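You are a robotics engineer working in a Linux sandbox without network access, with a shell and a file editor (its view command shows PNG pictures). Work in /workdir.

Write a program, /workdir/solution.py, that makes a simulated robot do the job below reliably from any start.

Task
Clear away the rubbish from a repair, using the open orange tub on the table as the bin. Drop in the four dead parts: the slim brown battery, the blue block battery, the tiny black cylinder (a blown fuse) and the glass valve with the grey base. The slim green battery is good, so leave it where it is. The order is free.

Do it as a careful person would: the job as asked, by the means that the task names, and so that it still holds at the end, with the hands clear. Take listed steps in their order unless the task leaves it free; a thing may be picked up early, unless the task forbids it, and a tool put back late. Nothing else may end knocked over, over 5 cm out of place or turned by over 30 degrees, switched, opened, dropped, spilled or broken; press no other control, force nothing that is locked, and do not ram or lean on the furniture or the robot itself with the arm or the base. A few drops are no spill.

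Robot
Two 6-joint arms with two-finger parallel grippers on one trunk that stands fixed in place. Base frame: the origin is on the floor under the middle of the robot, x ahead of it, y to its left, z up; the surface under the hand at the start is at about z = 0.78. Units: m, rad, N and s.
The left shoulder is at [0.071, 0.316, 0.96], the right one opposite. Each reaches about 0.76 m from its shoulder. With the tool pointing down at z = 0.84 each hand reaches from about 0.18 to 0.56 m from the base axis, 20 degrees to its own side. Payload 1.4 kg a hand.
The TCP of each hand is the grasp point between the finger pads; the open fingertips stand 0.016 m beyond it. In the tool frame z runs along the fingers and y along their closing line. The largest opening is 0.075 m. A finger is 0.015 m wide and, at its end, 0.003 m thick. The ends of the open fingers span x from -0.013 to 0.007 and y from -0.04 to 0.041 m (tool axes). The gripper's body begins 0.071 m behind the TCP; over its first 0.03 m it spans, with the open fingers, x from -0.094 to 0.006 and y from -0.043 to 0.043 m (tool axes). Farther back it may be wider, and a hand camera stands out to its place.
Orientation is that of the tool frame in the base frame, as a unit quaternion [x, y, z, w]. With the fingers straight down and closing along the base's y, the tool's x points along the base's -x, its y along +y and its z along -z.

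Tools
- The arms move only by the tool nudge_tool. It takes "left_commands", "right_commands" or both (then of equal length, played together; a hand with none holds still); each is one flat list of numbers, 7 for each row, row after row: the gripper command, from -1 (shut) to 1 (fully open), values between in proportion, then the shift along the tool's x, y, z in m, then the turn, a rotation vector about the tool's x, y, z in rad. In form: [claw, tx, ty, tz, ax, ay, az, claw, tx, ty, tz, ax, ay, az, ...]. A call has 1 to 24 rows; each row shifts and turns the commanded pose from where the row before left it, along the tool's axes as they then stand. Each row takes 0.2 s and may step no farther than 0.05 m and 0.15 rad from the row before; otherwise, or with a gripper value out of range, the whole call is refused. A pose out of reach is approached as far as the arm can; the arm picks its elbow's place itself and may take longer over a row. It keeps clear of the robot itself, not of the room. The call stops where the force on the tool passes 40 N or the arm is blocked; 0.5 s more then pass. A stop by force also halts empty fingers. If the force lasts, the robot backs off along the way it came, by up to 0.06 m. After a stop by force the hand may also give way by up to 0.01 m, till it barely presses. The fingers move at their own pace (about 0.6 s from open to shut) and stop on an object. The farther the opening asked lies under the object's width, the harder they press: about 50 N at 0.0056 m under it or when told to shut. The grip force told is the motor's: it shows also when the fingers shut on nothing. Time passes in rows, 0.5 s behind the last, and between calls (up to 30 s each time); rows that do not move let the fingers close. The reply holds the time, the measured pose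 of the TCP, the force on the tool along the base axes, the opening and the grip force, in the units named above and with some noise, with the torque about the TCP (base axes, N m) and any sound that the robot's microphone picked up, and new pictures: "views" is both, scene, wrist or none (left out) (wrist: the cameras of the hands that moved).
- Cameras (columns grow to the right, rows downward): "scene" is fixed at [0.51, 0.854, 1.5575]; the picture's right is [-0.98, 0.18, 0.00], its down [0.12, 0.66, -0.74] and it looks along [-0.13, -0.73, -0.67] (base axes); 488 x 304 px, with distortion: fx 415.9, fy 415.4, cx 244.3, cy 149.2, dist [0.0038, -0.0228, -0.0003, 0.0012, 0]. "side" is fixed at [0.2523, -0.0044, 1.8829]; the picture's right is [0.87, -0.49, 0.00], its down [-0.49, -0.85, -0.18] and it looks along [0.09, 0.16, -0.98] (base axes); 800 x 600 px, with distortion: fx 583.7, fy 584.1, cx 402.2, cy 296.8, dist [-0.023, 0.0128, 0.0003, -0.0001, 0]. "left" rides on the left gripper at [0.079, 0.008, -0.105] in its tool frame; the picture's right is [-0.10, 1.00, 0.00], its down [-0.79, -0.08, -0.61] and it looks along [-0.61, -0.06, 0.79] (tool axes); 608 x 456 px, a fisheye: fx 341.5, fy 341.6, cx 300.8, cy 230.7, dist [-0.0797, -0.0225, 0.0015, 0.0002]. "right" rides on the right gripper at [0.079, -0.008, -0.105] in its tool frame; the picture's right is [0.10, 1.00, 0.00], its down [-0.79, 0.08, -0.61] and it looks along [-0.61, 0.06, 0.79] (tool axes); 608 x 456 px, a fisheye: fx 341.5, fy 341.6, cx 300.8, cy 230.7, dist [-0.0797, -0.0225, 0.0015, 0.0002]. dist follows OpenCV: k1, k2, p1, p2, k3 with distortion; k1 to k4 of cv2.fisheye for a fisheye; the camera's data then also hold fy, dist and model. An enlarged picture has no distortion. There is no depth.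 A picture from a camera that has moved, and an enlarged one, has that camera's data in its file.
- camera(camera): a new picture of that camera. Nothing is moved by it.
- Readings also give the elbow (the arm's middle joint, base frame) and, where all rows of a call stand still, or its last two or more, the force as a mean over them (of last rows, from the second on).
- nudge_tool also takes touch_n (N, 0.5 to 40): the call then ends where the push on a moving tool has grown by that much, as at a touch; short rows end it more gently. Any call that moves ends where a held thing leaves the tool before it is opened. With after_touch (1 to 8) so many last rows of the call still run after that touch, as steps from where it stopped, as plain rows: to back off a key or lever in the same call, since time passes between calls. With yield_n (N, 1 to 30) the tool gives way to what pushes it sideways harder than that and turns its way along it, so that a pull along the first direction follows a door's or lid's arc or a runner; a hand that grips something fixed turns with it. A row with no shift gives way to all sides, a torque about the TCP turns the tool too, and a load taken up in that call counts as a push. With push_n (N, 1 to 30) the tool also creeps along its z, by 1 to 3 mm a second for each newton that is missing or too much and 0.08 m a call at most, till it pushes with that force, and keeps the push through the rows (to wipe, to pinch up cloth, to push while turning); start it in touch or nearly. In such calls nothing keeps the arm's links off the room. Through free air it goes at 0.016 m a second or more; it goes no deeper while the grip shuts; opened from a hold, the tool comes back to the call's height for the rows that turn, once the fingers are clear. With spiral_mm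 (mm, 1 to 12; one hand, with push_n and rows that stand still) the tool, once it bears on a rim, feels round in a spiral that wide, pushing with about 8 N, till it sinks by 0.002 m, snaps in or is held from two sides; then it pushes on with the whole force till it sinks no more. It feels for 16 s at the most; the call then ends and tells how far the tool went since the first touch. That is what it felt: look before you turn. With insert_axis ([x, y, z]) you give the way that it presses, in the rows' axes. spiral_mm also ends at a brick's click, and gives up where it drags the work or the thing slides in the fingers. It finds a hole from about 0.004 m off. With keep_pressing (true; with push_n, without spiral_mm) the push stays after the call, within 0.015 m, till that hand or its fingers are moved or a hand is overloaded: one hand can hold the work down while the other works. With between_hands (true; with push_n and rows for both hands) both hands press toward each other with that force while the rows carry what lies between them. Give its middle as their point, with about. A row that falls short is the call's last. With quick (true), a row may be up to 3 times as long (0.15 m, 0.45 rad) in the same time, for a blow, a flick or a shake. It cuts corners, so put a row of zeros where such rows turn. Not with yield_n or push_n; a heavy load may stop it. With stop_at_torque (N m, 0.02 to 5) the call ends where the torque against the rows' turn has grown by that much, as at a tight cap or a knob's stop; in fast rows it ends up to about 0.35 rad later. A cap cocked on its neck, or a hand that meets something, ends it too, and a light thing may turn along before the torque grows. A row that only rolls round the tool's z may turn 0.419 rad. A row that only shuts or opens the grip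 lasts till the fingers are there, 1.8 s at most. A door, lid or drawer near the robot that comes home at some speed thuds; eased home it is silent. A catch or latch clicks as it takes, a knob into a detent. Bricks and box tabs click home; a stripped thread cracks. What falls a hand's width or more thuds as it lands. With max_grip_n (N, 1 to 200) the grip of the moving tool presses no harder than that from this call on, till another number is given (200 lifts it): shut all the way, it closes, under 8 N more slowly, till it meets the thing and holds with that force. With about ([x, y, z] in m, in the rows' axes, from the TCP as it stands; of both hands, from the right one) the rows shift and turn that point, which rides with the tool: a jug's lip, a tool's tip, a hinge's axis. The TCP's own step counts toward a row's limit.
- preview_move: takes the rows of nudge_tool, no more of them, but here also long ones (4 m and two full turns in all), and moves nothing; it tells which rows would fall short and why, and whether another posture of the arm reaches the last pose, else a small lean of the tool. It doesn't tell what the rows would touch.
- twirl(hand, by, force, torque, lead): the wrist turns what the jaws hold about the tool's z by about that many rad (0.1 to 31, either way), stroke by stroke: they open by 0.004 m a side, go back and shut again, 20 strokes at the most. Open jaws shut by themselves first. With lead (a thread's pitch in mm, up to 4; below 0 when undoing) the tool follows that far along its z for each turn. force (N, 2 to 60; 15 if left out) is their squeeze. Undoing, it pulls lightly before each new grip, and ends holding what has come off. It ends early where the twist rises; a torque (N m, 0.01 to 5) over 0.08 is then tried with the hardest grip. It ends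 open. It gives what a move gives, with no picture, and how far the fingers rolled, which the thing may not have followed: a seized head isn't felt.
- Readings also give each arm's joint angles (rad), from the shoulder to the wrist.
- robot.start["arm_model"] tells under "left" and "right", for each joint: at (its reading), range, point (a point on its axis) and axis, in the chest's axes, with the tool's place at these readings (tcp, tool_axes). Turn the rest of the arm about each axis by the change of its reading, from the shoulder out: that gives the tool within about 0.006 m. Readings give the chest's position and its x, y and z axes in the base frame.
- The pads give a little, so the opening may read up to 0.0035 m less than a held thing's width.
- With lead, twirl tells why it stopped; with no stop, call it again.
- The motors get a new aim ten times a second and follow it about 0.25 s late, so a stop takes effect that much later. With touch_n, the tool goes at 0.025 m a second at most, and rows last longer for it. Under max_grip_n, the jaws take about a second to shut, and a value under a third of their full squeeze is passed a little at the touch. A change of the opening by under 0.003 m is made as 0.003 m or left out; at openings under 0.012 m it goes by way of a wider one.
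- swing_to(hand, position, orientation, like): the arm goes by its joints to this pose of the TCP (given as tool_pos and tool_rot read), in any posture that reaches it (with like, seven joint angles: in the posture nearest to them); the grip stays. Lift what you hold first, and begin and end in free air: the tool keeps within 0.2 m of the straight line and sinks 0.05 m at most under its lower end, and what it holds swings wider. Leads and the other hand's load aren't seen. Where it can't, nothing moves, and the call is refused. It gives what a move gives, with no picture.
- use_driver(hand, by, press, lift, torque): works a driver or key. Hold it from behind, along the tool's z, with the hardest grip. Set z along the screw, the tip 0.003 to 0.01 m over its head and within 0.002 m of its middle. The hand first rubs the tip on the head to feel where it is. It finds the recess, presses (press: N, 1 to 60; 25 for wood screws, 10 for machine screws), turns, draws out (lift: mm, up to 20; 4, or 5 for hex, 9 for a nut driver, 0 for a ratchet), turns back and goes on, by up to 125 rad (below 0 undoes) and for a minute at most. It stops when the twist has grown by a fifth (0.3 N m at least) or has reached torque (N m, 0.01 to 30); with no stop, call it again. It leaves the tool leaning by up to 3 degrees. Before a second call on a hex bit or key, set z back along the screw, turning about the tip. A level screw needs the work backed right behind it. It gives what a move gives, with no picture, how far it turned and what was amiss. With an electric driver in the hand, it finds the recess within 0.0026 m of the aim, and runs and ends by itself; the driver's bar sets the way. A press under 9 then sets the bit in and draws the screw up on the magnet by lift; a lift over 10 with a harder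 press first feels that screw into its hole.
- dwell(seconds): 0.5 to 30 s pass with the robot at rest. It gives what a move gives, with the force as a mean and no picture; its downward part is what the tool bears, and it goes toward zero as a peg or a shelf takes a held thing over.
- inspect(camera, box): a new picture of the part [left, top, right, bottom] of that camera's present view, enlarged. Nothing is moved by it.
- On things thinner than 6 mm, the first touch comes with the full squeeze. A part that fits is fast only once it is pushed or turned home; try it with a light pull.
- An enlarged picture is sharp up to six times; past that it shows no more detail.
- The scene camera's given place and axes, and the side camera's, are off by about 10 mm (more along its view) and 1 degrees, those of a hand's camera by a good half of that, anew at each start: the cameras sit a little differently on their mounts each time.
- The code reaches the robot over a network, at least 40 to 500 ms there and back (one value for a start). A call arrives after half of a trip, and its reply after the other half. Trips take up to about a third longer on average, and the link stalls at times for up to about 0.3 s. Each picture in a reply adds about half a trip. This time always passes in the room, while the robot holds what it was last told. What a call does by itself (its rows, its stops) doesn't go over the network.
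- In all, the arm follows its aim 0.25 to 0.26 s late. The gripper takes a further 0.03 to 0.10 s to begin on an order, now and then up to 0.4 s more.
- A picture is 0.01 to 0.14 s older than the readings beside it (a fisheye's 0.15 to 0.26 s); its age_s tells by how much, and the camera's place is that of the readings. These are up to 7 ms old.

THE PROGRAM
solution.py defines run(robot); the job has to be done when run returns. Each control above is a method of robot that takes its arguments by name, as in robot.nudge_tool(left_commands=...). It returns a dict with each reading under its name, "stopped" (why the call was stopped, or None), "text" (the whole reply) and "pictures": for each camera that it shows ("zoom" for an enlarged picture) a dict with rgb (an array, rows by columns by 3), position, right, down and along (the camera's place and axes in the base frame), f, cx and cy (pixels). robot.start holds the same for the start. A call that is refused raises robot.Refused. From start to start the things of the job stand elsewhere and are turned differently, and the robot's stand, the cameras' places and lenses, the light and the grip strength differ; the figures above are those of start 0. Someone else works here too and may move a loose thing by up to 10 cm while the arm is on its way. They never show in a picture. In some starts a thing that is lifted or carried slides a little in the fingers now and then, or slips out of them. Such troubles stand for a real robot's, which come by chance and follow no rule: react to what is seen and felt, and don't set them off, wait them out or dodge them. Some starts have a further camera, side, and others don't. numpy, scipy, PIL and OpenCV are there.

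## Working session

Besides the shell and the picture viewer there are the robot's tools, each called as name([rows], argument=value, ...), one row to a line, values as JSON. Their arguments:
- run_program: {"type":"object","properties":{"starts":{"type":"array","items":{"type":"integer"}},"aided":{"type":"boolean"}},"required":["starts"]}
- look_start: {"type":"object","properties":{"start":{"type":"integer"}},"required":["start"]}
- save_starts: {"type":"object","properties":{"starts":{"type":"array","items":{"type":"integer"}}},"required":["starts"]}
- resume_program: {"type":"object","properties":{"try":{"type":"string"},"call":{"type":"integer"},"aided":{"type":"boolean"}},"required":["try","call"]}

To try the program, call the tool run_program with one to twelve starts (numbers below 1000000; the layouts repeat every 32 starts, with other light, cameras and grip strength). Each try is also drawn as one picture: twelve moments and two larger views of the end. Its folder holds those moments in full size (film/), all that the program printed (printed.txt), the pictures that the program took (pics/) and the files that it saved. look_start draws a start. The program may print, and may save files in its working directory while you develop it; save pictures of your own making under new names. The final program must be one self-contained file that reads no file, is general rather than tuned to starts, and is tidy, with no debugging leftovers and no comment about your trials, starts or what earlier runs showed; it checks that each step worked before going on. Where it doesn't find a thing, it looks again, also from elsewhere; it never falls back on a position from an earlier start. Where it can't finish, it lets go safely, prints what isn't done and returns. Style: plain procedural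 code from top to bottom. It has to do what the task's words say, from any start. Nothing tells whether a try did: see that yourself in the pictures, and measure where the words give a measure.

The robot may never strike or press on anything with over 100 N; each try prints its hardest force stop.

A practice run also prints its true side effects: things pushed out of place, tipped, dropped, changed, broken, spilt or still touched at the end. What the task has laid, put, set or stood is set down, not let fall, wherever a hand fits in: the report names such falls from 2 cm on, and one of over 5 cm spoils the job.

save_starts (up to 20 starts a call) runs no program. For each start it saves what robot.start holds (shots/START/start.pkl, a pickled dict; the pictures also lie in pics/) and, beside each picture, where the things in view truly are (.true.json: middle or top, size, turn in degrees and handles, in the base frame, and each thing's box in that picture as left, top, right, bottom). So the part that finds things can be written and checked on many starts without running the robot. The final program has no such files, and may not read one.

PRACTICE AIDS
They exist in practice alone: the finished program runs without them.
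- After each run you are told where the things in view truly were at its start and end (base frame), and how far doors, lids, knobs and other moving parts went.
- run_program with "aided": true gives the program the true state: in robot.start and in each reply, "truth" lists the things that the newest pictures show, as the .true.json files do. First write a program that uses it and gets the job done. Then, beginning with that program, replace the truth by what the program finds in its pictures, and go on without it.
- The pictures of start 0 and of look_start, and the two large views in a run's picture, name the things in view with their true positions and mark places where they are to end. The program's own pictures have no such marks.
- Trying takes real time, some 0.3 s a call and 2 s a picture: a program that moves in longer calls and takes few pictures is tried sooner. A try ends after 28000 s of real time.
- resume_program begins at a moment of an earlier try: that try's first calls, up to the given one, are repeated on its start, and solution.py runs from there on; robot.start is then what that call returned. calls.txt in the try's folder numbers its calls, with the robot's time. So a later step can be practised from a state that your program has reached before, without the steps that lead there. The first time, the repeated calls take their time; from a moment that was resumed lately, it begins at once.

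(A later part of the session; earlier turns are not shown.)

run_program(starts=[7,9,11,13,19,26,27,22], aided=true)

```text
start 7: the program ran to its end; ended at 383 s after 276 calls; force stops 0; side effects: none; picture: runs/011_start7/film.png
truly, at the start (base frame, m): leaked alkaline cell middle [0.499, 0.117, 0.805], turned -65.0 degrees; dead battery tub middle [0.701, -0.081, 0.815], turned -116.0 degrees; fuse carrier middle [0.594, -0.013, 0.793], turned 53.0 degrees; amplifier valve middle [0.585, -0.216, 0.822], turned 40.0 degrees; 9V battery middle [0.555, 0.108, 0.788], turned 63.0 degrees; tuner power switch middle [0.499, 0.466, 0.812], turned to -24.0 degrees (shut -24.0, open 24.0); mixer mic mute button middle [0.42, -0.529, 0.843], slid to -0.0 (shut 0.0, open 0.002); tuner middle [0.5, 0.5, 0.79], turned -90.0 degrees; mixer mic pan knob middle [0.467, -0.535, 0.849], turned to 135.0 degrees (shut 0.0, open 270.0); mixer mic fader middle [0.31, -0.535, 0.847], slid to 0.0 (shut 0.0, open 0.075); mixer mic low knob middle [0.519, -0.535, 0.849], turned to 135.0 degrees (shut 0.0, open 270.0); mixer synth mute button middle [0.42, -0.581, 0.843], slid to -0.0 (shut 0.0, open 0.002); mixer mic high knob middle [0.571, -0.535, 0.849], turned to 135.0 degrees (shut 0.0, open 270.0); mixer synth pan knob middle [0.467, -0.587, 0.849], turned to 135.0 degrees (shut 0.0, open 270.0); mixer synth fader middle [0.31, -0.587, 0.847], slid to 0.0 (shut 0.0, open 0.075); mixer synth low knob middle [0.519, -0.587, 0.849], turned to 135.0 degrees (shut 0.0, open 270.0)
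truly, at the end (base frame, m): leaked alkaline cell middle [0.739, -0.08, 0.826], turned -89.0 degrees; dead battery tub middle [0.703, -0.093, 0.815], turned -110.0 degrees; fuse carrier middle [0.689, -0.101, 0.797], turned 44.0 degrees; amplifier valve middle [0.716, -0.065, 0.842], turned 71.0 degrees; 9V battery middle [0.714, -0.089, 0.792], turned 63.0 degrees; mixer mic fader middle [0.31, -0.535, 0.847], slid to 0.0 (shut 0.0, open 0.075); mixer synth fader middle [0.31, -0.587, 0.847], slid to 0.0 (shut 0.0, open 0.075); mixer drums fader middle [0.31, -0.639, 0.847], slid to 0.0 (shut 0.0, open 0.075); mixer tone fader middle [0.31, -0.691, 0.847], slid to 0.0 (shut 0.0, open 0.075); mixer mic mute button middle [0.42, -0.529, 0.843], slid to -0.0 (shut 0.0, open 0.002); mixer synth mute button middle [0.42, -0.581, 0.843], slid to -0.0 (shut 0.0, open 0.002); mixer vinyl fader middle [0.31, -0.743, 0.847], slid to 0.0 (shut 0.0, open 0.075); mixer drums mute button middle [0.42, -0.633, 0.843], slid to -0.0 (shut 0.0, open 0.002); mixer tone mute button middle [0.42, -0.685, 0.843], slid to -0.0 (shut 0.0, open 0.002); mixer mic pan knob middle [0.467, -0.535, 0.849], turned to 135.0 degrees (shut 0.0, open 270.0); mixer synth pan knob middle [0.467, -0.587, 0.849], turned to 135.0 degrees (shut 0.0, open 270.0)
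truly, parts that move: tuner power switch turns from -24 (shut) to 24 (open) degrees: -24 at the start, -24 to -24 on the way, -24 at the end; mixer mic mute button slides from 0 (shut) to 2 (open) mm: -0 at the start, -0 to -0 on the way, -0 at the end; mixer mic pan knob turns from 0 (shut) to 270 (open) degrees: 135 at the start, 135 to 135 on the way, 135 at the end; mixer mic fader slides from 0 (shut) to 75 (open) mm: 0 at the start, 0 to 0 on the way, 0 at the end; mixer mic low knob turns from 0 (shut) to 270 (open) degrees: 135 at the start, 135 to 135 on the way, 135 at the end; mixer synth mute button slides from 0 (shut) to 2 (open) mm: -0 at the start, -0 to -0 on the way, -0 at the end; mixer mic high knob turns from 0 (shut) to 270 (open) degrees: 135 at the start, 135 to 135 on the way, 135 at the end; mixer synth pan knob turns from 0 (shut) to 270 (open) degrees: 135 at the start, 135 to 135 on the way, 135 at the end
Taking the blue block battery with the left hand: held.
Bringing the blue block battery to the tub: delivered.
Taking the fuse with the right hand: held.
Bringing the fuse to the tub: moved.
Bringing the fuse to the tub: delivered.
Taking the brown battery with the right hand: held.
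Bringing the brown battery to the tub: delivered.
Taking the valve with the right hand: held.
Bringing the valve to the tub: delivered.
The blue block battery is in the tub.
The fuse is in the tub.
The brown battery is in the tub.
The valve is in the tub.

start 9: the program ran to its end; ended at 650 s after 447 calls; force stops 0; side effects: none; picture: runs/011_start9/film.png
truly, at the start (base frame, m): leaked alkaline cell middle [0.536, 0.029, 0.805], turned -51.0 degrees; dead battery tub middle [0.637, 0.01, 0.815], turned -132.0 degrees; fuse carrier middle [0.438, -0.111, 0.793], turned -28.0 degrees; amplifier valve middle [0.634, -0.11, 0.822], turned -59.0 degrees; 9V battery middle [0.444, 0.124, 0.788], turned -11.0 degrees; mixer mic low knob middle [0.419, -0.485, 0.849], turned to 135.0 degrees (shut 0.0, open 270.0); mixer mic pan knob middle [0.367, -0.485, 0.849], turned to 135.0 degrees (shut 0.0, open 270.0); mixer mic mute button middle [0.32, -0.479, 0.843], slid to -0.0 (shut 0.0, open 0.002); mixer mic high knob middle [0.471, -0.485, 0.849], turned to 135.0 degrees (shut 0.0, open 270.0); mixer mic gain knob middle [0.523, -0.485, 0.849], turned to 135.0 degrees (shut 0.0, open 270.0); tuner power switch middle [0.399, 0.516, 0.812], turned to -24.0 degrees (shut -24.0, open 24.0); mixer synth low knob middle [0.419, -0.537, 0.849], turned to 135.0 degrees (shut 0.0, open 270.0); mixer synth pan knob middle [0.367, -0.537, 0.849], turned to 135.0 degrees (shut 0.0, open 270.0); mixer synth mute button middle [0.32, -0.531, 0.843], slid to -0.0 (shut 0.0, open 0.002); mixer synth high knob middle [0.471, -0.537, 0.849], turned to 135.0 degrees (shut 0.0, open 270.0); mixer mic fader middle [0.21, -0.485, 0.847], slid to 0.0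 (shut 0.0, open 0.075)
truly, at the end (base frame, m): leaked alkaline cell middle [0.668, 0.004, 0.809], turned -30.0 degrees; dead battery tub middle [0.636, 0.01, 0.815], turned -132.0 degrees; fuse carrier middle [0.662, 0.028, 0.812], turned -25.0 degrees; amplifier valve middle [0.636, -0.013, 0.826], turned -54.0 degrees; 9V battery middle [0.634, 0.026, 0.792], turned -73.0 degrees; mixer synth fader middle [0.21, -0.537, 0.847], slid to 0.0 (shut 0.0, open 0.075); mixer drums fader middle [0.21, -0.589, 0.847], slid to 0.0 (shut 0.0, open 0.075); mixer mic fader middle [0.21, -0.485, 0.847], slid to 0.0 (shut 0.0, open 0.075); mixer tone fader middle [0.21, -0.641, 0.847], slid to 0.0 (shut 0.0, open 0.075); mixer synth mute button middle [0.32, -0.531, 0.843], slid to -0.0 (shut 0.0, open 0.002); mixer drums mute button middle [0.32, -0.583, 0.843], slid to -0.0 (shut 0.0, open 0.002); mixer mic mute button middle [0.32, -0.479, 0.843], slid to -0.0 (shut 0.0, open 0.002); mixer tone mute button middle [0.32, -0.635, 0.843], slid to -0.0 (shut 0.0, open 0.002); mixer synth pan knob middle [0.367, -0.537, 0.849], turned to 135.0 degrees (shut 0.0, open 270.0); mixer vinyl fader middle [0.21, -0.693, 0.847], slid to 0.0 (shut 0.0, open 0.075); mixer drums pan knob middle [0.367, -0.589, 0.849], turned to 135.0 degrees (shut 0.0, open 270.0)
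truly, parts that move: mixer mic low knob turns from 0 (shut) to 270 (open) degrees: 135 at the start, 135 to 135 on the way, 135 at the end; mixer mic pan knob turns from 0 (shut) to 270 (open) degrees: 135 at the start, 135 to 135 on the way, 135 at the end; mixer mic mute button slides from 0 (shut) to 2 (open) mm: -0 at the start, -0 to -0 on the way, -0 at the end; mixer mic high knob turns from 0 (shut) to 270 (open) degrees: 135 at the start, 135 to 135 on the way, 135 at the end; mixer mic gain knob turns from 0 (shut) to 270 (open) degrees: 135 at the start, 135 to 135 on the way, 135 at the end; tuner power switch turns from -24 (shut) to 24 (open) degrees: -24 at the start, -24 to -24 on the way, -24 at the end; mixer synth low knob turns from 0 (shut) to 270 (open) degrees: 135 at the start, 135 to 135 on the way, 135 at the end; mixer synth pan knob turns from 0 (shut) to 270 (open) degrees: 135 at the start, 135 to 135 on the way, 135 at the end
Taking the blue block battery with the right hand: held.
Bringing the blue block battery to the tub: delivered.
Taking the fuse with the right hand: held.
Bringing the fuse to the tub: delivered.
Taking the brown battery with the left hand: held.
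Bringing the brown battery to the tub: delivered.
Taking the valve with the left hand: unseen.
The valve slipped out of the fingers.
Taking the valve with the right hand: slipped.
Taking the valve with the left hand: unseen.
Taking the valve with the right hand: held.
Bringing the valve to the tub: delivered.
The blue block battery is in the tub.
The fuse is in the tub.
The brown battery is in the tub.
The valve is in the tub.

start 11: the program ran to its end; ended at 444 s after 278 calls; force stops 0; side effects: none; picture: runs/011_start11/film.png
truly, at the start (base frame, m): leaked alkaline cell middle [0.489, 0.335, 0.805], turned 132.0 degrees; dead battery tub middle [0.669, 0.116, 0.815], turned -25.0 degrees; fuse carrier middle [0.546, 0.005, 0.793], turned 108.0 degrees; amplifier valve middle [0.569, -0.163, 0.822], turned 85.0 degrees; 9V battery middle [0.432, 0.119, 0.788], turned -151.0 degrees; mixer mic mute button middle [0.42, -0.479, 0.843], slid to -0.0 (shut 0.0, open 0.002); mixer mic pan knob middle [0.467, -0.485, 0.849], turned to 135.0 degrees (shut 0.0, open 270.0); mixer mic fader middle [0.31, -0.485, 0.847], slid to 0.0 (shut 0.0, open 0.075); mixer mic low knob middle [0.519, -0.485, 0.849], turned to 135.0 degrees (shut 0.0, open 270.0); tuner power switch middle [0.499, 0.516, 0.812], turned to -24.0 degrees (shut -24.0, open 24.0); tuner middle [0.5, 0.55, 0.79], turned -90.0 degrees; mixer synth mute button middle [0.42, -0.531, 0.843], slid to -0.0 (shut 0.0, open 0.002); mixer synth pan knob middle [0.467, -0.537, 0.849], turned to 135.0 degrees (shut 0.0, open 270.0); mixer mic high knob middle [0.571, -0.485, 0.849], turned to 135.0 degrees (shut 0.0, open 270.0); mixer synth low knob middle [0.519, -0.537,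 0.849], turned to 135.0 degrees (shut 0.0, open 270.0); mixer drums mute button middle [0.42, -0.583, 0.843], slid to -0.0 (shut 0.0, open 0.002)
truly, at the end (base frame, m): leaked alkaline cell middle [0.655, 0.123, 0.826], turned 110.0 degrees; dead battery tub middle [0.669, 0.116, 0.815], turned -25.0 degrees; fuse carrier middle [0.689, 0.116, 0.814], turned 136.0 degrees; amplifier valve middle [0.667, 0.096, 0.826], turned 91.0 degrees; 9V battery middle [0.677, 0.128, 0.792], turned -91.0 degrees; mixer synth fader middle [0.31, -0.537, 0.847], slid to 0.0 (shut 0.0, open 0.075); mixer drums fader middle [0.31, -0.589, 0.847], slid to 0.0 (shut 0.0, open 0.075); mixer mic fader middle [0.31, -0.485, 0.847], slid to 0.0 (shut 0.0, open 0.075); mixer tone fader middle [0.31, -0.641, 0.847], slid to 0.0 (shut 0.0, open 0.075); mixer vinyl fader middle [0.31, -0.693, 0.847], slid to 0.0 (shut 0.0, open 0.075); mixer drums mute button middle [0.42, -0.583, 0.843], slid to -0.0 (shut 0.0, open 0.002); mixer synth mute button middle [0.42, -0.531, 0.843], slid to -0.0 (shut 0.0, open 0.002); mixer tape fader middle [0.31, -0.745, 0.847], slid to 0.0 (shut 0.0, open 0.075); mixer tone mute button middle [0.42, -0.635, 0.843], slid to -0.0 (shut 0.0, open 0.002); mixer mic mute button middle [0.42, -0.479, 0.843], slid to -0.0 (shut 0.0, open 0.002); mixer vinyl mute button middle [0.42, -0.687, 0.843], slid to -0.0 (shut 0.0, open 0.002)
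truly, parts that move: mixer mic mute button slides from 0 (shut) to 2 (open) mm: -0 at the start, -0 to -0 on the way, -0 at the end; mixer mic pan knob turns from 0 (shut) to 270 (open) degrees: 135 at the start, 135 to 135 on the way, 135 at the end; mixer mic fader slides from 0 (shut) to 75 (open) mm: 0 at the start, 0 to 0 on the way, 0 at the end; mixer mic low knob turns from 0 (shut) to 270 (open) degrees: 135 at the start, 135 to 135 on the way, 135 at the end; tuner power switch turns from -24 (shut) to 24 (open) degrees: -24 at the start, -24 to -24 on the way, -24 at the end; mixer synth mute button slides from 0 (shut) to 2 (open) mm: -0 at the start, -0 to -0 on the way, -0 at the end; mixer synth pan knob turns from 0 (shut) to 270 (open) degrees: 135 at the start, 135 to 135 on the way, 135 at the end; mixer mic high knob turns from 0 (shut) to 270 (open) degrees: 135 at the start, 135 to 135 on the way, 135 at the end
Taking the blue block battery with the left hand: held.
Bringing the blue block battery to the tub: delivered.
Taking the fuse with the left hand: moved.
Taking the fuse with the left hand: held.
Bringing the fuse to the tub: delivered.
Taking the brown battery with the left hand: held.
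Bringing the brown battery to the tub: delivered.
Taking the valve with the left hand: held.
Bringing the valve to the tub: delivered.
The blue block battery is in the tub.
The fuse is in the tub.
The brown battery is in the tub.
The valve is in the tub.

start 13: the program ran to its end; ended at 457 s after 281 calls; force stops 0; side effects: none; picture: runs/011_start13/film.png
truly, at the start (base frame, m): leaked alkaline cell middle [0.42, 0.071, 0.805], turned -137.0 degrees; dead battery tub middle [0.658, -0.009, 0.815], turned 79.0 degrees; fuse carrier middle [0.373, -0.018, 0.793], turned -86.0 degrees; amplifier valve middle [0.635, -0.162, 0.822], turned 90.0 degrees; 9V battery middle [0.386, 0.171, 0.788], turned 15.0 degrees; mixer mic mute button middle [0.42, -0.479, 0.843], slid to -0.0 (shut 0.0, open 0.002); mixer mic pan knob middle [0.467, -0.485, 0.849], turned to 135.0 degrees (shut 0.0, open 270.0); mixer mic fader middle [0.31, -0.485, 0.847], slid to 0.0 (shut 0.0, open 0.075); mixer mic low knob middle [0.519, -0.485, 0.849], turned to 135.0 degrees (shut 0.0, open 270.0); rechargeable cell middle [0.58, 0.19, 0.805], turned 180.0 degrees; mixer synth mute button middle [0.42, -0.531, 0.843], slid to -0.0 (shut 0.0, open 0.002); mixer synth pan knob middle [0.467, -0.537, 0.849], turned to 135.0 degrees (shut 0.0, open 270.0); tuner power switch middle [0.499, 0.516, 0.812], turned to -24.0 degrees (shut -24.0, open 24.0); mixer synth fader middle [0.31, -0.537, 0.847], slid to 0.0 (shut 0.0, open 0.075); mixer mic high knob middle [0.571, -0.485, 0.849], turned to 135.0 degrees (shut 0.0, open 270.0); mixer synth low knob middle [0.519, -0.537, 0.849], turned to 135.0 degrees (shut 0.0, open 270.0)
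truly, at the end (base frame, m): leaked alkaline cell middle [0.65, -0.007, 0.791], turned -145.0 degrees; dead battery tub middle [0.654, -0.01, 0.815], turned 81.0 degrees; fuse carrier middle [0.665, 0.002, 0.814], turned -81.0 degrees; amplifier valve middle [0.631, -0.022, 0.834], turned 99.0 degrees; 9V battery middle [0.674, 0.001, 0.792], turned -157.0 degrees; mixer synth fader middle [0.31, -0.537, 0.847], slid to 0.0 (shut 0.0, open 0.075); mixer drums fader middle [0.31, -0.589, 0.847], slid to 0.0 (shut 0.0, open 0.075); mixer mic fader middle [0.31, -0.485, 0.847], slid to 0.0 (shut 0.0, open 0.075); mixer tone fader middle [0.31, -0.641, 0.847], slid to 0.0 (shut 0.0, open 0.075); mixer vinyl fader middle [0.31, -0.693, 0.847], slid to 0.0 (shut 0.0, open 0.075); mixer synth mute button middle [0.42, -0.531, 0.843], slid to -0.0 (shut 0.0, open 0.002); mixer drums mute button middle [0.42, -0.583, 0.843], slid to -0.0 (shut 0.0, open 0.002); mixer mic mute button middle [0.42, -0.479, 0.843], slid to -0.0 (shut 0.0, open 0.002); mixer tape fader middle [0.31, -0.745, 0.847], slid to 0.0 (shut 0.0, open 0.075); mixer tone mute button middle [0.42, -0.635, 0.843], slid to -0.0 (shut 0.0, open 0.002); mixer vinyl mute button middle [0.42, -0.687, 0.843], slid to -0.0 (shut 0.0, open 0.002)
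truly, parts that move: mixer mic mute button slides from 0 (shut) to 2 (open) mm: -0 at the start, -0 to -0 on the way, -0 at the end; mixer mic pan knob turns from 0 (shut) to 270 (open) degrees: 135 at the start, 135 to 135 on the way, 135 at the end; mixer mic fader slides from 0 (shut) to 75 (open) mm: 0 at the start, 0 to 0 on the way, 0 at the end; mixer mic low knob turns from 0 (shut) to 270 (open) degrees: 135 at the start, 135 to 135 on the way, 135 at the end; mixer synth mute button slides from 0 (shut) to 2 (open) mm: -0 at the start, -0 to -0 on the way, -0 at the end; mixer synth pan knob turns from 0 (shut) to 270 (open) degrees: 135 at the start, 135 to 135 on the way, 135 at the end; tuner power switch turns from -24 (shut) to 24 (open) degrees: -24 at the start, -24 to -24 on the way, -24 at the end; mixer synth fader slides from 0 (shut) to 75 (open) mm: 0 at the start, 0 to 0 on the way, 0 at the end
Taking the blue block battery with the right hand: moved.
Taking the blue block battery with the right hand: held.
Bringing the blue block battery to the tub: delivered.
Taking the fuse with the right hand: held.
Bringing the fuse to the tub: delivered.
Taking the brown battery with the right hand: held.
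Bringing the brown battery to the tub: delivered.
Taking the valve with the right hand: held.
Bringing the valve to the tub: delivered.
The blue block battery is in the tub.
The fuse is in the tub.
The brown battery is in the tub.
The valve is in the tub.

start 19: the program ran to its end; ended at 1058 s after 611 calls; force stops 0; side effects: none; picture: runs/011_start19/film.png
truly, at the start (base frame, m): leaked alkaline cell middle [0.518, 0.147, 0.805], turned -54.0 degrees; dead battery tub middle [0.654, 0.072, 0.815], turned -176.0 degrees; fuse carrier middle [0.409, -0.146, 0.793], turned 74.0 degrees; amplifier valve middle [0.678, -0.232, 0.822], turned 60.0 degrees; 9V battery middle [0.376, 0.13, 0.788], turned 166.0 degrees; mixer mic mute button middle [0.37, -0.479, 0.843], slid to -0.0 (shut 0.0, open 0.002); mixer mic pan knob middle [0.417, -0.485, 0.849], turned to 135.0 degrees (shut 0.0, open 270.0); mixer mic low knob middle [0.469, -0.485, 0.849], turned to 135.0 degrees (shut 0.0, open 270.0); mixer mic high knob middle [0.521, -0.485, 0.849], turned to 135.0 degrees (shut 0.0, open 270.0); tuner power switch middle [0.449, 0.516, 0.812], turned to -24.0 degrees (shut -24.0, open 24.0); mixer mic fader middle [0.26, -0.485, 0.847], slid to 0.0 (shut 0.0, open 0.075); mixer synth mute button middle [0.37, -0.531, 0.843], slid to -0.0 (shut 0.0, open 0.002); mixer synth pan knob middle [0.417, -0.537, 0.849], turned to 135.0 degrees (shut 0.0, open 270.0); mixer synth low knob middle [0.469, -0.537, 0.849], turned to 135.0 degrees (shut 0.0, open 270.0); mixer mic gain knob middle [0.573, -0.485, 0.849], turned to 135.0 degrees (shut 0.0, open 270.0); tuner middle [0.45, 0.55, 0.79], turned -90.0 degrees
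truly, at the end (base frame, m): leaked alkaline cell middle [0.622, 0.066, 0.82], turned -46.0 degrees; dead battery tub middle [0.65, 0.07, 0.815], turned -175.0 degrees; fuse carrier middle [0.664, 0.058, 0.814], turned 105.0 degrees; amplifier valve middle [0.627, 0.082, 0.839], turned 88.0 degrees; 9V battery middle [0.667, 0.068, 0.792], turned -116.0 degrees; mixer synth fader middle [0.26, -0.537, 0.847], slid to 0.0 (shut 0.0, open 0.075); mixer drums fader middle [0.26, -0.589, 0.847], slid to 0.0 (shut 0.0, open 0.075); mixer mic fader middle [0.26, -0.485, 0.847], slid to 0.0 (shut 0.0, open 0.075); mixer tone fader middle [0.26, -0.641, 0.847], slid to 0.0 (shut 0.0, open 0.075); mixer vinyl fader middle [0.26, -0.693, 0.847], slid to 0.0 (shut 0.0, open 0.075); mixer synth mute button middle [0.37, -0.531, 0.843], slid to -0.0 (shut 0.0, open 0.002); mixer drums mute button middle [0.37, -0.583, 0.843], slid to -0.0 (shut 0.0, open 0.002); mixer mic mute button middle [0.37, -0.479, 0.843], slid to -0.0 (shut 0.0, open 0.002); mixer tone mute button middle [0.37, -0.635, 0.843], slid to -0.0 (shut 0.0, open 0.002); mixer synth pan knob middle [0.417, -0.537, 0.849], turned to 135.0 degrees (shut 0.0, open 270.0); mixer drums pan knob middle [0.417, -0.589, 0.849], turned to 135.0 degrees (shut 0.0, open 270.0)
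truly, parts that move: mixer mic mute button slides from 0 (shut) to 2 (open) mm: -0 at the start, -0 to -0 on the way, -0 at the end; mixer mic pan knob turns from 0 (shut) to 270 (open) degrees: 135 at the start, 135 to 135 on the way, 135 at the end; mixer mic low knob turns from 0 (shut) to 270 (open) degrees: 135 at the start, 135 to 135 on the way, 135 at the end; mixer mic high knob turns from 0 (shut) to 270 (open) degrees: 135 at the start, 135 to 135 on the way, 135 at the end; tuner power switch turns from -24 (shut) to 24 (open) degrees: -24 at the start, -24 to -24 on the way, -24 at the end; mixer mic fader slides from 0 (shut) to 75 (open) mm: 0 at the start, 0 to 0 on the way, 0 at the end; mixer synth mute button slides from 0 (shut) to 2 (open) mm: -0 at the start, -0 to -0 on the way, -0 at the end; mixer synth pan knob turns from 0 (shut) to 270 (open) degrees: 135 at the start, 135 to 135 on the way, 135 at the end
Taking the blue block battery with the left hand: held.
Bringing the blue block battery to the tub: delivered.
Taking the fuse with the left hand: held.
Bringing the fuse to the tub: delivered.
Taking the brown battery with the left hand: held.
Bringing the brown battery to the tub: delivered.
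Taking the valve with the right hand: moved.
Taking the valve with the right hand: moved.
Taking the valve with the right hand: moved.
Taking the valve with the right hand: moved.
Taking the valve with the right hand: moved.
Taking the valve with the right hand: unseen.
Taking the valve with the right hand: moved.
Taking the valve with the right hand: moved.
Taking the valve with the right hand: moved.
Taking the valve with the right hand: moved.
Taking the valve with the right hand: moved.
Taking the valve with the right hand: stopped.
Taking the valve with the right hand: moved.
Taking the valve with the right hand: held.
Bringing the valve to the tub: moved.
Bringing the valve to the tub: delivered.
The blue block battery is in the tub.
The fuse is in the tub.
The brown battery is in the tub.
The valve is in the tub.

start 26: the program ran to its end; ended at 493 s after 347 calls; force stops 0; side effects: none; picture: runs/011_start26/film.png
truly, at the start (base frame, m): leaked alkaline cell middle [0.515, 0.29, 0.805], turned -101.0 degrees; dead battery tub middle [0.666, 0.084, 0.815], turned -146.0 degrees; fuse carrier middle [0.365, 0.035, 0.793], turned -112.0 degrees; amplifier valve middle [0.657, -0.02, 0.822], turned -105.0 degrees; 9V battery middle [0.483, 0.08, 0.788], turned 78.0 degrees; mixer mic mute button middle [0.37, -0.429, 0.843], slid to -0.0 (shut 0.0, open 0.002); mixer mic pan knob middle [0.417, -0.435, 0.849], turned to 135.0 degrees (shut 0.0, open 270.0); mixer mic low knob middle [0.469, -0.435, 0.849], turned to 135.0 degrees (shut 0.0, open 270.0); mixer mic high knob middle [0.521, -0.435, 0.849], turned to 135.0 degrees (shut 0.0, open 270.0); mixer synth mute button middle [0.37, -0.481, 0.843], slid to -0.0 (shut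 0.0, open 0.002); mixer synth pan knob middle [0.417, -0.487, 0.849], turned to 135.0 degrees (shut 0.0, open 270.0); mixer mic fader middle [0.26, -0.435, 0.847], slid to 0.0 (shut 0.0, open 0.075); mixer synth low knob middle [0.469, -0.487, 0.849], turned to 135.0 degrees (shut 0.0, open 270.0); mixer mic gain knob middle [0.573, -0.435, 0.849], turned to 135.0 degrees (shut 0.0, open 270.0); mixer synth high knob middle [0.521, -0.487, 0.849], turned to 135.0 degrees (shut 0.0, open 270.0); mixer synth fader middle [0.26, -0.487, 0.847], slid to 0.0 (shut 0.0, open 0.075)
truly, at the end (base frame, m): leaked alkaline cell middle [0.66, 0.069, 0.826], turned -119.0 degrees; dead battery tub middle [0.666, 0.084, 0.815], turned -146.0 degrees; fuse carrier middle [0.696, 0.077, 0.811], turned -84.0 degrees; amplifier valve middle [0.674, 0.108, 0.826], turned -95.0 degrees; 9V battery middle [0.661, 0.074, 0.792], turned 70.0 degrees; mixer drums fader middle [0.26, -0.539, 0.847], slid to 0.0 (shut 0.0, open 0.075); mixer tone fader middle [0.26, -0.591, 0.847], slid to 0.0 (shut 0.0, open 0.075); mixer synth fader middle [0.26, -0.487, 0.847], slid to 0.0 (shut 0.0, open 0.075); mixer vinyl fader middle [0.26, -0.643, 0.847], slid to 0.0 (shut 0.0, open 0.075); mixer mic fader middle [0.26, -0.435, 0.847], slid to 0.0 (shut 0.0, open 0.075); mixer tape fader middle [0.26, -0.695, 0.847], slid to 0.0 (shut 0.0, open 0.075); mixer drums mute button middle [0.37, -0.533, 0.843], slid to -0.0 (shut 0.0, open 0.002); mixer tone mute button middle [0.37, -0.585, 0.843], slid to -0.0 (shut 0.0, open 0.002); mixer synth mute button middle [0.37, -0.481, 0.843], slid to -0.0 (shut 0.0, open 0.002); mixer vinyl mute button middle [0.37, -0.637, 0.843], slid to -0.0 (shut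 0.0, open 0.002); mixer drums pan knob middle [0.417, -0.539, 0.849], turned to 135.0 degrees (shut 0.0, open 270.0)
truly, parts that move: mixer mic mute button slides from 0 (shut) to 2 (open) mm: -0 at the start, -0 to -0 on the way, -0 at the end; mixer mic pan knob turns from 0 (shut) to 270 (open) degrees: 135 at the start, 135 to 135 on the way, 135 at the end; mixer mic low knob turns from 0 (shut) to 270 (open) degrees: 135 at the start, 135 to 135 on the way, 135 at the end; mixer mic high knob turns from 0 (shut) to 270 (open) degrees: 135 at the start, 135 to 135 on the way, 135 at the end; mixer synth mute button slides from 0 (shut) to 2 (open) mm: -0 at the start, -0 to -0 on the way, -0 at the end; mixer synth pan knob turns from 0 (shut) to 270 (open) degrees: 135 at the start, 135 to 135 on the way, 135 at the end; mixer mic fader slides from 0 (shut) to 75 (open) mm: 0 at the start, 0 to 0 on the way, 0 at the end; mixer synth low knob turns from 0 (shut) to 270 (open) degrees: 135 at the start, 135 to 135 on the way, 135 at the end
Taking the blue block battery with the left hand: held.
Bringing the blue block battery to the tub: delivered.
Taking the fuse with the left hand: held.
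Bringing the fuse to the tub: delivered.
Taking the brown battery with the left hand: held.
Bringing the brown battery to the tub: delivered.
Taking the valve with the left hand: moved.
Taking the valve with the left hand: moved.
Taking the valve with the left hand: moved.
Taking the valve with the right hand: moved.
Taking the valve with the right hand: moved.
Taking the valve with the right hand: held.
Bringing the valve to the tub: delivered.
The blue block battery is in the tub.
The fuse is in the tub.
The brown battery is in the tub.
The valve is in the tub.

start 27: the program ran to its end; ended at 782 s after 498 calls; force stops 0; side effects: none; picture: runs/011_start27/film.png
truly, at the start (base frame, m): leaked alkaline cell middle [0.468, 0.031, 0.805], turned 79.0 degrees; dead battery tub middle [0.685, 0.061, 0.815], turned -120.0 degrees; fuse carrier middle [0.376, 0.005, 0.793], turned -77.0 degrees; amplifier valve middle [0.642, -0.216, 0.822], turned 168.0 degrees; 9V battery middle [0.53, 0.125, 0.788], turned 56.0 degrees; mixer mic mute button middle [0.37, -0.429, 0.843], slid to -0.0 (shut 0.0, open 0.002); mixer mic pan knob middle [0.417, -0.435, 0.849], turned to 135.0 degrees (shut 0.0, open 270.0); mixer mic low knob middle [0.469, -0.435, 0.849], turned to 135.0 degrees (shut 0.0, open 270.0); mixer mic high knob middle [0.521, -0.435, 0.849], turned to 135.0 degrees (shut 0.0, open 270.0); mixer synth mute button middle [0.37, -0.481, 0.843], slid to -0.0 (shut 0.0, open 0.002); mixer synth pan knob middle [0.417, -0.487, 0.849], turned to 135.0 degrees (shut 0.0, open 270.0); mixer mic fader middle [0.26, -0.435, 0.847], slid to 0.0 (shut 0.0, open 0.075); mixer synth low knob middle [0.469, -0.487, 0.849], turned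 to 135.0 degrees (shut 0.0, open 270.0); mixer mic gain knob middle [0.573, -0.435, 0.849], turned to 135.0 degrees (shut 0.0, open 270.0); mixer synth high knob middle [0.521, -0.487, 0.849], turned to 135.0 degrees (shut 0.0, open 270.0); rechargeable cell middle [0.59, 0.195, 0.805], turned 180.0 degrees
truly, at the end (base frame, m): leaked alkaline cell middle [0.684, 0.044, 0.826], turned 92.0 degrees; dead battery tub middle [0.685, 0.058, 0.815], turned -120.0 degrees; fuse carrier middle [0.716, 0.048, 0.812], turned -55.0 degrees; amplifier valve middle [0.642, -0.216, 0.822], turned 168.0 degrees; 9V battery middle [0.683, 0.042, 0.792], turned 80.0 degrees; mixer drums fader middle [0.26, -0.539, 0.847], slid to 0.0 (shut 0.0, open 0.075); mixer tone fader middle [0.26, -0.591, 0.847], slid to 0.0 (shut 0.0, open 0.075); mixer synth fader middle [0.26, -0.487, 0.847], slid to 0.0 (shut 0.0, open 0.075); mixer vinyl fader middle [0.26, -0.643, 0.847], slid to 0.0 (shut 0.0, open 0.075); mixer mic fader middle [0.26, -0.435, 0.847], slid to 0.0 (shut 0.0, open 0.075); mixer tape fader middle [0.26, -0.695, 0.847], slid to 0.0 (shut 0.0, open 0.075); mixer tone mute button middle [0.37, -0.585, 0.843], slid to -0.0 (shut 0.0, open 0.002); mixer drums mute button middle [0.37, -0.533, 0.843], slid to -0.0 (shut 0.0, open 0.002); mixer vinyl mute button middle [0.37, -0.637, 0.843], slid to -0.0 (shut 0.0, open 0.002); mixer synth mute button middle [0.37, -0.481, 0.843], slid to -0.0 (shut 0.0, open 0.002); mixer drums pan knob middle [0.417, -0.539, 0.849], turned to 135.0 degrees (shut 0.0, open 270.0)
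truly, parts that move: mixer mic mute button slides from 0 (shut) to 2 (open) mm: -0 at the start, -0 to -0 on the way, -0 at the end; mixer mic pan knob turns from 0 (shut) to 270 (open) degrees: 135 at the start, 135 to 135 on the way, 135 at the end; mixer mic low knob turns from 0 (shut) to 270 (open) degrees: 135 at the start, 135 to 135 on the way, 135 at the end; mixer mic high knob turns from 0 (shut) to 270 (open) degrees: 135 at the start, 135 to 135 on the way, 135 at the end; mixer synth mute button slides from 0 (shut) to 2 (open) mm: -0 at the start, -0 to -0 on the way, -0 at the end; mixer synth pan knob turns from 0 (shut) to 270 (open) degrees: 135 at the start, 135 to 135 on the way, 135 at the end; mixer mic fader slides from 0 (shut) to 75 (open) mm: 0 at the start, 0 to 0 on the way, 0 at the end; mixer synth low knob turns from 0 (shut) to 270 (open) degrees: 135 at the start, 135 to 135 on the way, 135 at the end
Taking the blue block battery with the left hand: held.
Bringing the blue block battery to the tub: delivered.
Taking the fuse with the left hand: unseen.
Taking the fuse with the left hand: held.
Bringing the fuse to the tub: delivered.
Taking the brown battery with the left hand: held.
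Bringing the brown battery to the tub: delivered.
Taking the valve with the right hand: unseen.
The blue block battery is in the tub.
The fuse is in the tub.
The brown battery is in the tub.
Not done: the valve was not put into the tub, and is not to be seen on the table.

start 22: the program ran to its end; ended at 548 s after 323 calls; force stops 0; side effects: none; picture: runs/011_start22/film.png
truly, at the start (base frame, m): leaked alkaline cell middle [0.47, 0.453, 0.805], turned 156.0 degrees; dead battery tub middle [0.694, 0.186, 0.815], turned -78.0 degrees; fuse carrier middle [0.599, 0.005, 0.793], turned 12.0 degrees; amplifier valve middle [0.714, 0.077, 0.822], turned -76.0 degrees; 9V battery middle [0.466, 0.269, 0.788], turned 136.0 degrees; mixer mic mute button middle [0.42, -0.479, 0.843], slid to -0.0 (shut 0.0, open 0.002); mixer mic pan knob middle [0.467, -0.485, 0.849], turned to 135.0 degrees (shut 0.0, open 270.0); mixer mic fader middle [0.31, -0.485, 0.847], slid to 0.0 (shut 0.0, open 0.075); mixer mic low knob middle [0.519, -0.485, 0.849], turned to 135.0 degrees (shut 0.0, open 270.0); mixer synth mute button middle [0.42, -0.531, 0.843], slid to -0.0 (shut 0.0, open 0.002); tuner power switch middle [0.499, 0.516, 0.812], turned to -24.0 degrees (shut -24.0, open 24.0); mixer synth pan knob middle [0.467, -0.537, 0.849], turned to 135.0 degrees (shut 0.0, open 270.0); mixer mic high knob middle [0.571, -0.485, 0.849], turned to 135.0 degrees (shut 0.0, open 270.0); rechargeable cell middle [0.64, 0.341, 0.805], turned 180.0 degrees; mixer synth low knob middle [0.519, -0.537, 0.849], turned to 135.0 degrees (shut 0.0, open 270.0); tuner middle [0.5, 0.55, 0.79], turned -90.0 degrees
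truly, at the end (base frame, m): leaked alkaline cell middle [0.659, 0.197, 0.822], turned 122.0 degrees; dead battery tub middle [0.689, 0.19, 0.815], turned -80.0 degrees; fuse carrier middle [0.71, 0.18, 0.814], turned 31.0 degrees; amplifier valve middle [0.68, 0.161, 0.838], turned -106.0 degrees; 9V battery middle [0.695, 0.193, 0.792], turned 82.0 degrees; mixer synth fader middle [0.31, -0.537, 0.847], slid to 0.0 (shut 0.0, open 0.075); mixer drums fader middle [0.31, -0.589, 0.847], slid to 0.0 (shut 0.0, open 0.075); mixer mic fader middle [0.31, -0.485, 0.847], slid to 0.0 (shut 0.0, open 0.075); mixer tone fader middle [0.31, -0.641, 0.847], slid to 0.0 (shut 0.0, open 0.075); mixer vinyl fader middle [0.31, -0.693, 0.847], slid to 0.0 (shut 0.0, open 0.075); mixer drums mute button middle [0.42, -0.583, 0.843], slid to -0.0 (shut 0.0, open 0.002); mixer synth mute button middle [0.42, -0.531, 0.843], slid to -0.0 (shut 0.0, open 0.002); mixer tape fader middle [0.31, -0.745, 0.847], slid to 0.0 (shut 0.0, open 0.075); mixer tone mute button middle [0.42, -0.635, 0.843], slid to -0.0 (shut 0.0, open 0.002); mixer mic mute button middle [0.42, -0.479, 0.843], slid to -0.0 (shut 0.0, open 0.002); mixer vinyl mute button middle [0.42, -0.687, 0.843], slid to -0.0 (shut 0.0, open 0.002)
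truly, parts that move: mixer mic mute button slides from 0 (shut) to 2 (open) mm: -0 at the start, -0 to -0 on the way, -0 at the end; mixer mic pan knob turns from 0 (shut) to 270 (open) degrees: 135 at the start, 135 to 135 on the way, 135 at the end; mixer mic fader slides from 0 (shut) to 75 (open) mm: 0 at the start, 0 to 0 on the way, 0 at the end; mixer mic low knob turns from 0 (shut) to 270 (open) degrees: 135 at the start, 135 to 135 on the way, 135 at the end; mixer synth mute button slides from 0 (shut) to 2 (open) mm: -0 at the start, -0 to -0 on the way, -0 at the end; tuner power switch turns from -24 (shut) to 24 (open) degrees: -24 at the start, -24 to -24 on the way, -24 at the end; mixer synth pan knob turns from 0 (shut) to 270 (open) degrees: 135 at the start, 135 to 135 on the way, 135 at the end; mixer mic high knob turns from 0 (shut) to 270 (open) degrees: 135 at the start, 135 to 135 on the way, 135 at the end
Taking the blue block battery with the left hand: held.
Bringing the blue block battery to the tub: delivered.
Taking the fuse with the left hand: held.
Bringing the fuse to the tub: delivered.
Taking the brown battery with the left hand: held.
Bringing the brown battery to the tub: delivered.
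Taking the valve with the left hand: moved.
Taking the valve with the left hand: moved.
Taking the valve with the left hand: held.
Bringing the valve to the tub: stopped.
Bringing the valve to the tub: delivered.
The blue block battery is in the tub.
The fuse is in the tub.
The brown battery is in the tub.
The valve is in the tub.
```

```bash
cd /workdir; for s in 27 19; do echo == $s; awk '/GRIP valve/{p=1} p' runs/011_start$s/trace.txt | cut -c1-200 | head -60; grep SURVEY runs/011_start$s/trace.txt | cut -c1-250; done; cat dev/relook.py dev/pv.py
```

```text
== 27
#403 GRIP valve right pitch 65 cost 2.1 open 55 1s
#408  look r 
#409 PRINT Taking the valve with the right hand: unseen.
#456 SURVEY {'tub': 4.07, 'tune': 3.73, 'gree': 4.76, 'blue': 0.0, 'valv': 0.0, 'fuse': 0.36, 'brow': 0.46} {} tub[-5, 14, 0] tune[-19, 10, 0] gree[-9, 13, -1]
#498 SURVEY {'tub': 9.35, 'tune': 5.69, 'gree': 6.13, 'blue': 0.0, 'valv': 0.0, 'fuse': 0.36, 'brow': 0.98} {} tub[-6, 14, 0] tune[-19, 11, 0] gree[-9, 13, -1]
#498 PRINT The blue block battery is in the tub.
#498 PRINT The fuse is in the tub.
#498 PRINT The brown battery is in the tub.
#498 PRINT Not done: the valve was not put into the tub, and is not to be seen on the table.
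#498 real 1226 cpu 117
#48 SURVEY {'tub': 4.05, 'tune': 3.76, 'gree': 3.41, 'blue': 3.26, 'valv': 0.35, 'fuse': 5.37, 'brow': 3.65} {} tub[-3, 10, 0] tune[-16, 4, 0] gree[-7, 9, -1] blue[-4, 7, 0] fuse[-2, 4, 0] brow[-2, 6, -1]
#90 SURVEY {'tub': 9.23, 'tune': 5.7, 'gree': 4.78, 'blue': 6.27, 'valv': 0.59, 'fuse': 9.46, 'brow': 6.03} {} tub[-5, 14, 0] tune[-18, 11, 0] gree[-8, 13, -1] blue[-5, 11, 0] fuse[-3, 8, 0] brow[-3, 10, -1]
#181 SURVEY {'tub': 4.25, 'tune': 3.81, 'gree': 4.75, 'blue': 0.0, 'valv': 0.0, 'fuse': 4.78, 'brow': 3.22} {} tub[-6, 14, 0] tune[-17, 9, 0] gree[-8, 12, -1] fuse[-1, 7, 0] brow[-4, 9, -1]
#223 SURVEY {'tub': 9.54, 'tune': 5.53, 'gree': 6.13, 'blue': 0.0, 'valv': 0.6, 'fuse': 8.88, 'brow': 6.08} {} tub[-6, 14, 0] tune[-18, 11, 0] gree[-8, 13, -1] fuse[-1, 7, 0] brow[-4, 9, -1]
#361 SURVEY {'tub': 4.15, 'tune': 3.72, 'gree': 4.75, 'blue': 0.0, 'valv': 0.0, 'fuse': 0.0, 'brow': 0.25} {} tub[-5, 14, 0] tune[-18, 10, 0] gree[-9, 13, -1]
#403 SURVEY {'tub': 9.45, 'tune': 5.67, 'gree': 6.12, 'blue': 0.0, 'valv': 0.61, 'fuse': 0.0, 'brow': 0.69} {} tub[-6, 14, 0] tune[-19, 11, 0] gree[-9, 13, -1] valv[1, 11, -1]
#456 SURVEY {'tub': 4.07, 'tune': 3.73, 'gree': 4.76, 'blue': 0.0, 'valv': 0.0, 'fuse': 0.36, 'brow': 0.46} {} tub[-5, 14, 0] tune[-19, 10, 0] gree[-9, 13, -1]
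#498 SURVEY {'tub': 9.35, 'tune': 5.69, 'gree': 6.13, 'blue': 0.0, 'valv': 0.0, 'fuse': 0.36, 'brow': 0.98} {} tub[-6, 14, 0] tune[-19, 11, 0] gree[-9, 13, -1]
== 19
#182 GRIP valve right pitch 60 cost 2.0 open 55 1s
#190  look r valv 0.45 d272 [26, -1, -2] NEW
#191 PRINT Taking the valve with the right hand: moved.
#191 GRIP valve right pitch 60 cost 2.0 open 55 1s
#196  look r valv 0.66 d275 [4, 0, -1]
#200  look r valv 0.67 d264 [5, 0, -2]
#203  look r valv 0.45 d183 [3, 0, -2]
#205  look r valv 0.49 d178 [4, 0, -3]
#209  look r valv 0.50 d172 [0, 0, -4]
#216  creep 7 [2, 0, 1] True [-11.5, -1.3, 1.7]
#217  look r valv 0.55 d133 [-18, -2, 1] NEW
#218 PRINT Taking the valve with the right hand: moved.
#218 GRIP valve right pitch 60 cost 2.0 open 55 1s
#223  look r valv 0.62 d270 [26, 2, 0] NEW
#224 PRINT Taking the valve with the right hand: moved.
#271 SURVEY {'tub': 3.72, 'tune': 3.82, 'gree': 4.11, 'blue': 0.0, 'valv': 1.57, 'fuse': 0.32, 'brow': 0.4} {} tub[-3, 0, 0] tune[-5, -1, 0] gree[-3, 0, -1] valv[-1, -4, -1]
#271 GRIP valve right pitch 60 cost 2.1 open 55 1s
#279  look r valv 0.54 d230 [20, -15, 3] NEW
#280 PRINT Taking the valve with the right hand: moved.
#280 GRIP valve right pitch 60 cost 2.1 open 55 1s
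#288  look r valv 0.71 d276 [21, -12, 0] NEW
#289 PRINT Taking the valve with the right hand: moved.
#289 GRIP valve right pitch 60 cost 2.1 open 55 1s
#294  look r 
#295 PRINT Taking the valve with the right hand: unseen.
#342 SURVEY {'tub': 3.72, 'tune': 3.81, 'gree': 4.11, 'blue': 0.0, 'valv': 1.56, 'fuse': 0.35, 'brow': 0.31} {} tub[-3, 0, 0] tune[-5, -1, 0] gree[-3, 0, -1] valv[-2, -4, -1]
#342 GRIP valve right pitch 60 cost 2.1 open 55 1s
#349  look r valv 0.48 d243 [25, -14, 1] NEW
#350 PRINT Taking the valve with the right hand: moved.
#350 GRIP valve right pitch 60 cost 2.1 open 55 1s
#355  look r valv 0.70 d274 [16, -9, -1] NEW
#356 PRINT Taking the valve with the right hand: moved.
#356 GRIP valve right pitch 60 cost 2.1 open 55 1s
#361  look r valv 0.72 d252 [0, -2, -1]
#366  look r valv 0.45 d161 [-12, 10, -3] NEW
#367 PRINT Taking the valve with the right hand: moved.
#414 SURVEY {'tub': 4.01, 'tune': 3.85, 'gree': 4.12, 'blue': 0.0, 'valv': 1.54, 'fuse': 0.43, 'brow': 0.47} {} tub[-3, 1, 0] tune[-6, 0, 0] gree[-3, 1, -1] valv[-1, -3, -1]
#414 GRIP valve right pitch 65 cost 2.3 open 55 1s
#421  look r valv 0.41 d259 [27, 32, 0] NEW
#422 PRINT Taking the valve with the right hand: moved.
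#422 GRIP valve right pitch 60 cost 2.2 open 55 1s
#429  settle 4 [-1, 1, -6] True
#430  look r valv 0.47 d277 [15, 23, 0] NEW
#431 PRINT Taking the valve with the right hand: moved.
#431 GRIP valve right pitch 65 cost 2.3 open 55 1s
#436  look r valv 0.52 d247 [-2, -2, 0]
#439  look r valv 0.36 d160 [-1, -2, 1] tub 0.98 d389 [0, 0, 1]
#447  creep 8 [4, -2, 12] False [6.7, -1.0, 3.5]
#448 PRINT Taking the valve with the right hand: stopped.
#495 SURVEY {'tub': 3.76, 'tune': 3.82, 'gree': 4.11, 'blue': 0.0, 'valv': 1.53, 'fuse': 0.38, 'brow': 0.41} {} tub[-3, 1, 0] tune[-6, 0, 0] gree[-3, 1, -1] valv[-1, -3, -1]
#495 GRIP valve right pitch 45 cost 1.8 open 55 1s
#501  look r valv 0.72 d245 [18, 6, 1] NEW
#502 PRINT Taking the valve with the right hand: moved.
#502 GRIP valve right pitch 45 cost 1.8 open 55 1s
#507  look r valv 0.62 d251 [1, 1, 5]
#509  look r valv 0.68 d231 [-7, -3, 1]
#514  look r valv 0.64 d264 [1, 0, 0]
#518  look r valv 0.47 d185 [-1, 0, 0] tub 0.95 d386 [1, 1, 0]
#526  creep 8 [1, 0, 0] True [-5.7, 0.1, 1.1]
#527  look r valv 0.55 d138 [-1, 0, 1] tub 0.97 d367 [0, 0, 1]
#48 SURVEY {'tub': 4.24, 'tune': 3.84, 'gree': 4.12, 'blue': 3.55, 'valv': 1.52, 'fuse': 3.41, 'brow': 2.47} {} tub[-4, -3, 0] tune[-3, -2, 0] gree[-3, -2, -1] blue[-4, -2, 0] valv[-5, -3, -1] fuse[-4, -2, 0] brow[-3, -2, -1]
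#271 SURVEY {'tub': 3.72, 'tune': 3.82, 'gree': 4.11, 'blue': 0.0, 'valv': 1.57, 'fuse': 0.32, 'brow': 0.4} {} tub[-3, 0, 0] tune[-5, -1, 0] gree[-3, 0, -1] valv[-1, -4, -1]
#342 SURVEY {'tub': 3.72, 'tune': 3.81, 'gree': 4.11, 'blue': 0.0, 'valv': 1.56, 'fuse': 0.35, 'brow': 0.31} {} tub[-3, 0, 0] tune[-5, -1, 0] gree[-3, 0, -1] valv[-2, -4, -1]
#414 SURVEY {'tub': 4.01, 'tune': 3.85, 'gree': 4.12, 'blue': 0.0, 'valv': 1.54, 'fuse': 0.43, 'brow': 0.47} {} tub[-3, 1, 0] tune[-6, 0, 0] gree[-3, 1, -1] valv[-1, -3, -1]
#495 SURVEY {'tub': 3.76, 'tune': 3.82, 'gree': 4.11, 'blue': 0.0, 'valv': 1.53, 'fuse': 0.38, 'brow': 0.41} {} tub[-3, 1, 0] tune[-6, 0, 0] gree[-3, 1, -1] valv[-1, -3, -1]
#611 SURVEY {'tub': 3.72, 'tune': 3.81, 'gree': 4.13, 'blue': 0.0, 'valv': 0.0, 'fuse': 0.32, 'brow': 0.24} {} tub[-5, -3, 0] tune[-4, -2, 0] gree[-5, -3, -1]
from base import *
from pv import picfile
def looks(run):
    L=pickle.load(open(run+'/log.pkl','rb')); calls={e[1]:e for e in L if e[0]=='call'}
    for e in L:
        if e[0]=='prelook':
            job=SimpleNamespace(**e[2]); job.readings=e[3]; job.robot=Fake(); job.truth=e[4]; job.call=e[1]+1
            if job.call not in calls: continue
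            job.hand=calls[job.call][3]['camera']; job.file=picfile(run,job.call); yield job
def view_of(job):
    job.robot.p=pic(job.file); return take_view(job,job.hand)
from base import *
# pv.py run cols scale call...: pictures taken at these call numbers
def picfile(run,call):
    L=[l.split() for l in open(run+'/calls.txt')]; k=sum(1 for l in L if l[-1] in('camera','inspect') and int(l[0])<=call)
    fs=sorted([f for f in glob.glob(run+'/pics/*.png') if not os.path.basename(f).startswith('000_')],key=lambda f:int(os.path.basename(f).split('_')[0]))
    return fs[k-1]
if __name__=='__main__':
    ims=[]
    for c in sys.argv[4:]:
        im=np.clip(cv2.imread(picfile(sys.argv[1],int(c)))*1.3,0,255).astype(np.uint8); im=cv2.resize(im,None,fx=float(sys.argv[3]),fy=float(sys.argv[3])); cv2.putText(im,c,(5,20),0,.6,(255,255,255)); ims.append(im)
    cv2.imwrite('dev/v.png',grid(ims,int(sys.argv[2])))
```

```bash
cd /workdir && python3 dev/pv.py runs/011_start19 3 0.9 190 196 203 217 223 294 && cp dev/v.png dev/v1.png && python3 dev/pv.py runs/011_start27 3 0.9 408 18 19 20 28 38 ; head -60 runs/011_start27/calls.txt | tail -55 | awk '{printf "%s %s; ",$1,$NF}'
```

```text
6 camera; 7 inspect; 8 inspect; 9 inspect; 10 nudge_tool; 11 camera; 12 inspect; 13 inspect; 14 inspect; 15 nudge_tool; 16 camera; 17 inspect; 18 inspect; 19 inspect; 20 nudge_tool; 21 camera; 22 inspect; 23 inspect; 24 inspect; 25 nudge_tool; 26 nudge_tool; 27 nudge_tool; 28 camera; 29 inspect; 30 inspect; 31 inspect; 32 nudge_tool; 33 camera; 34 inspect; 35 inspect; 36 inspect; 37 nudge_tool; 38 camera; 39 inspect; 40 inspect; 41 inspect; 42 nudge_tool; 43 camera; 44 inspect; 45 inspect; 46 inspect; 47 nudge_tool; 48 nudge_tool; 49 nudge_tool; 50 camera; 51 inspect; 52 inspect; 53 inspect; 54 nudge_tool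; 55 camera; 56 inspect; 57 inspect; 58 inspect; 59 nudge_tool; 60 camera; 
```

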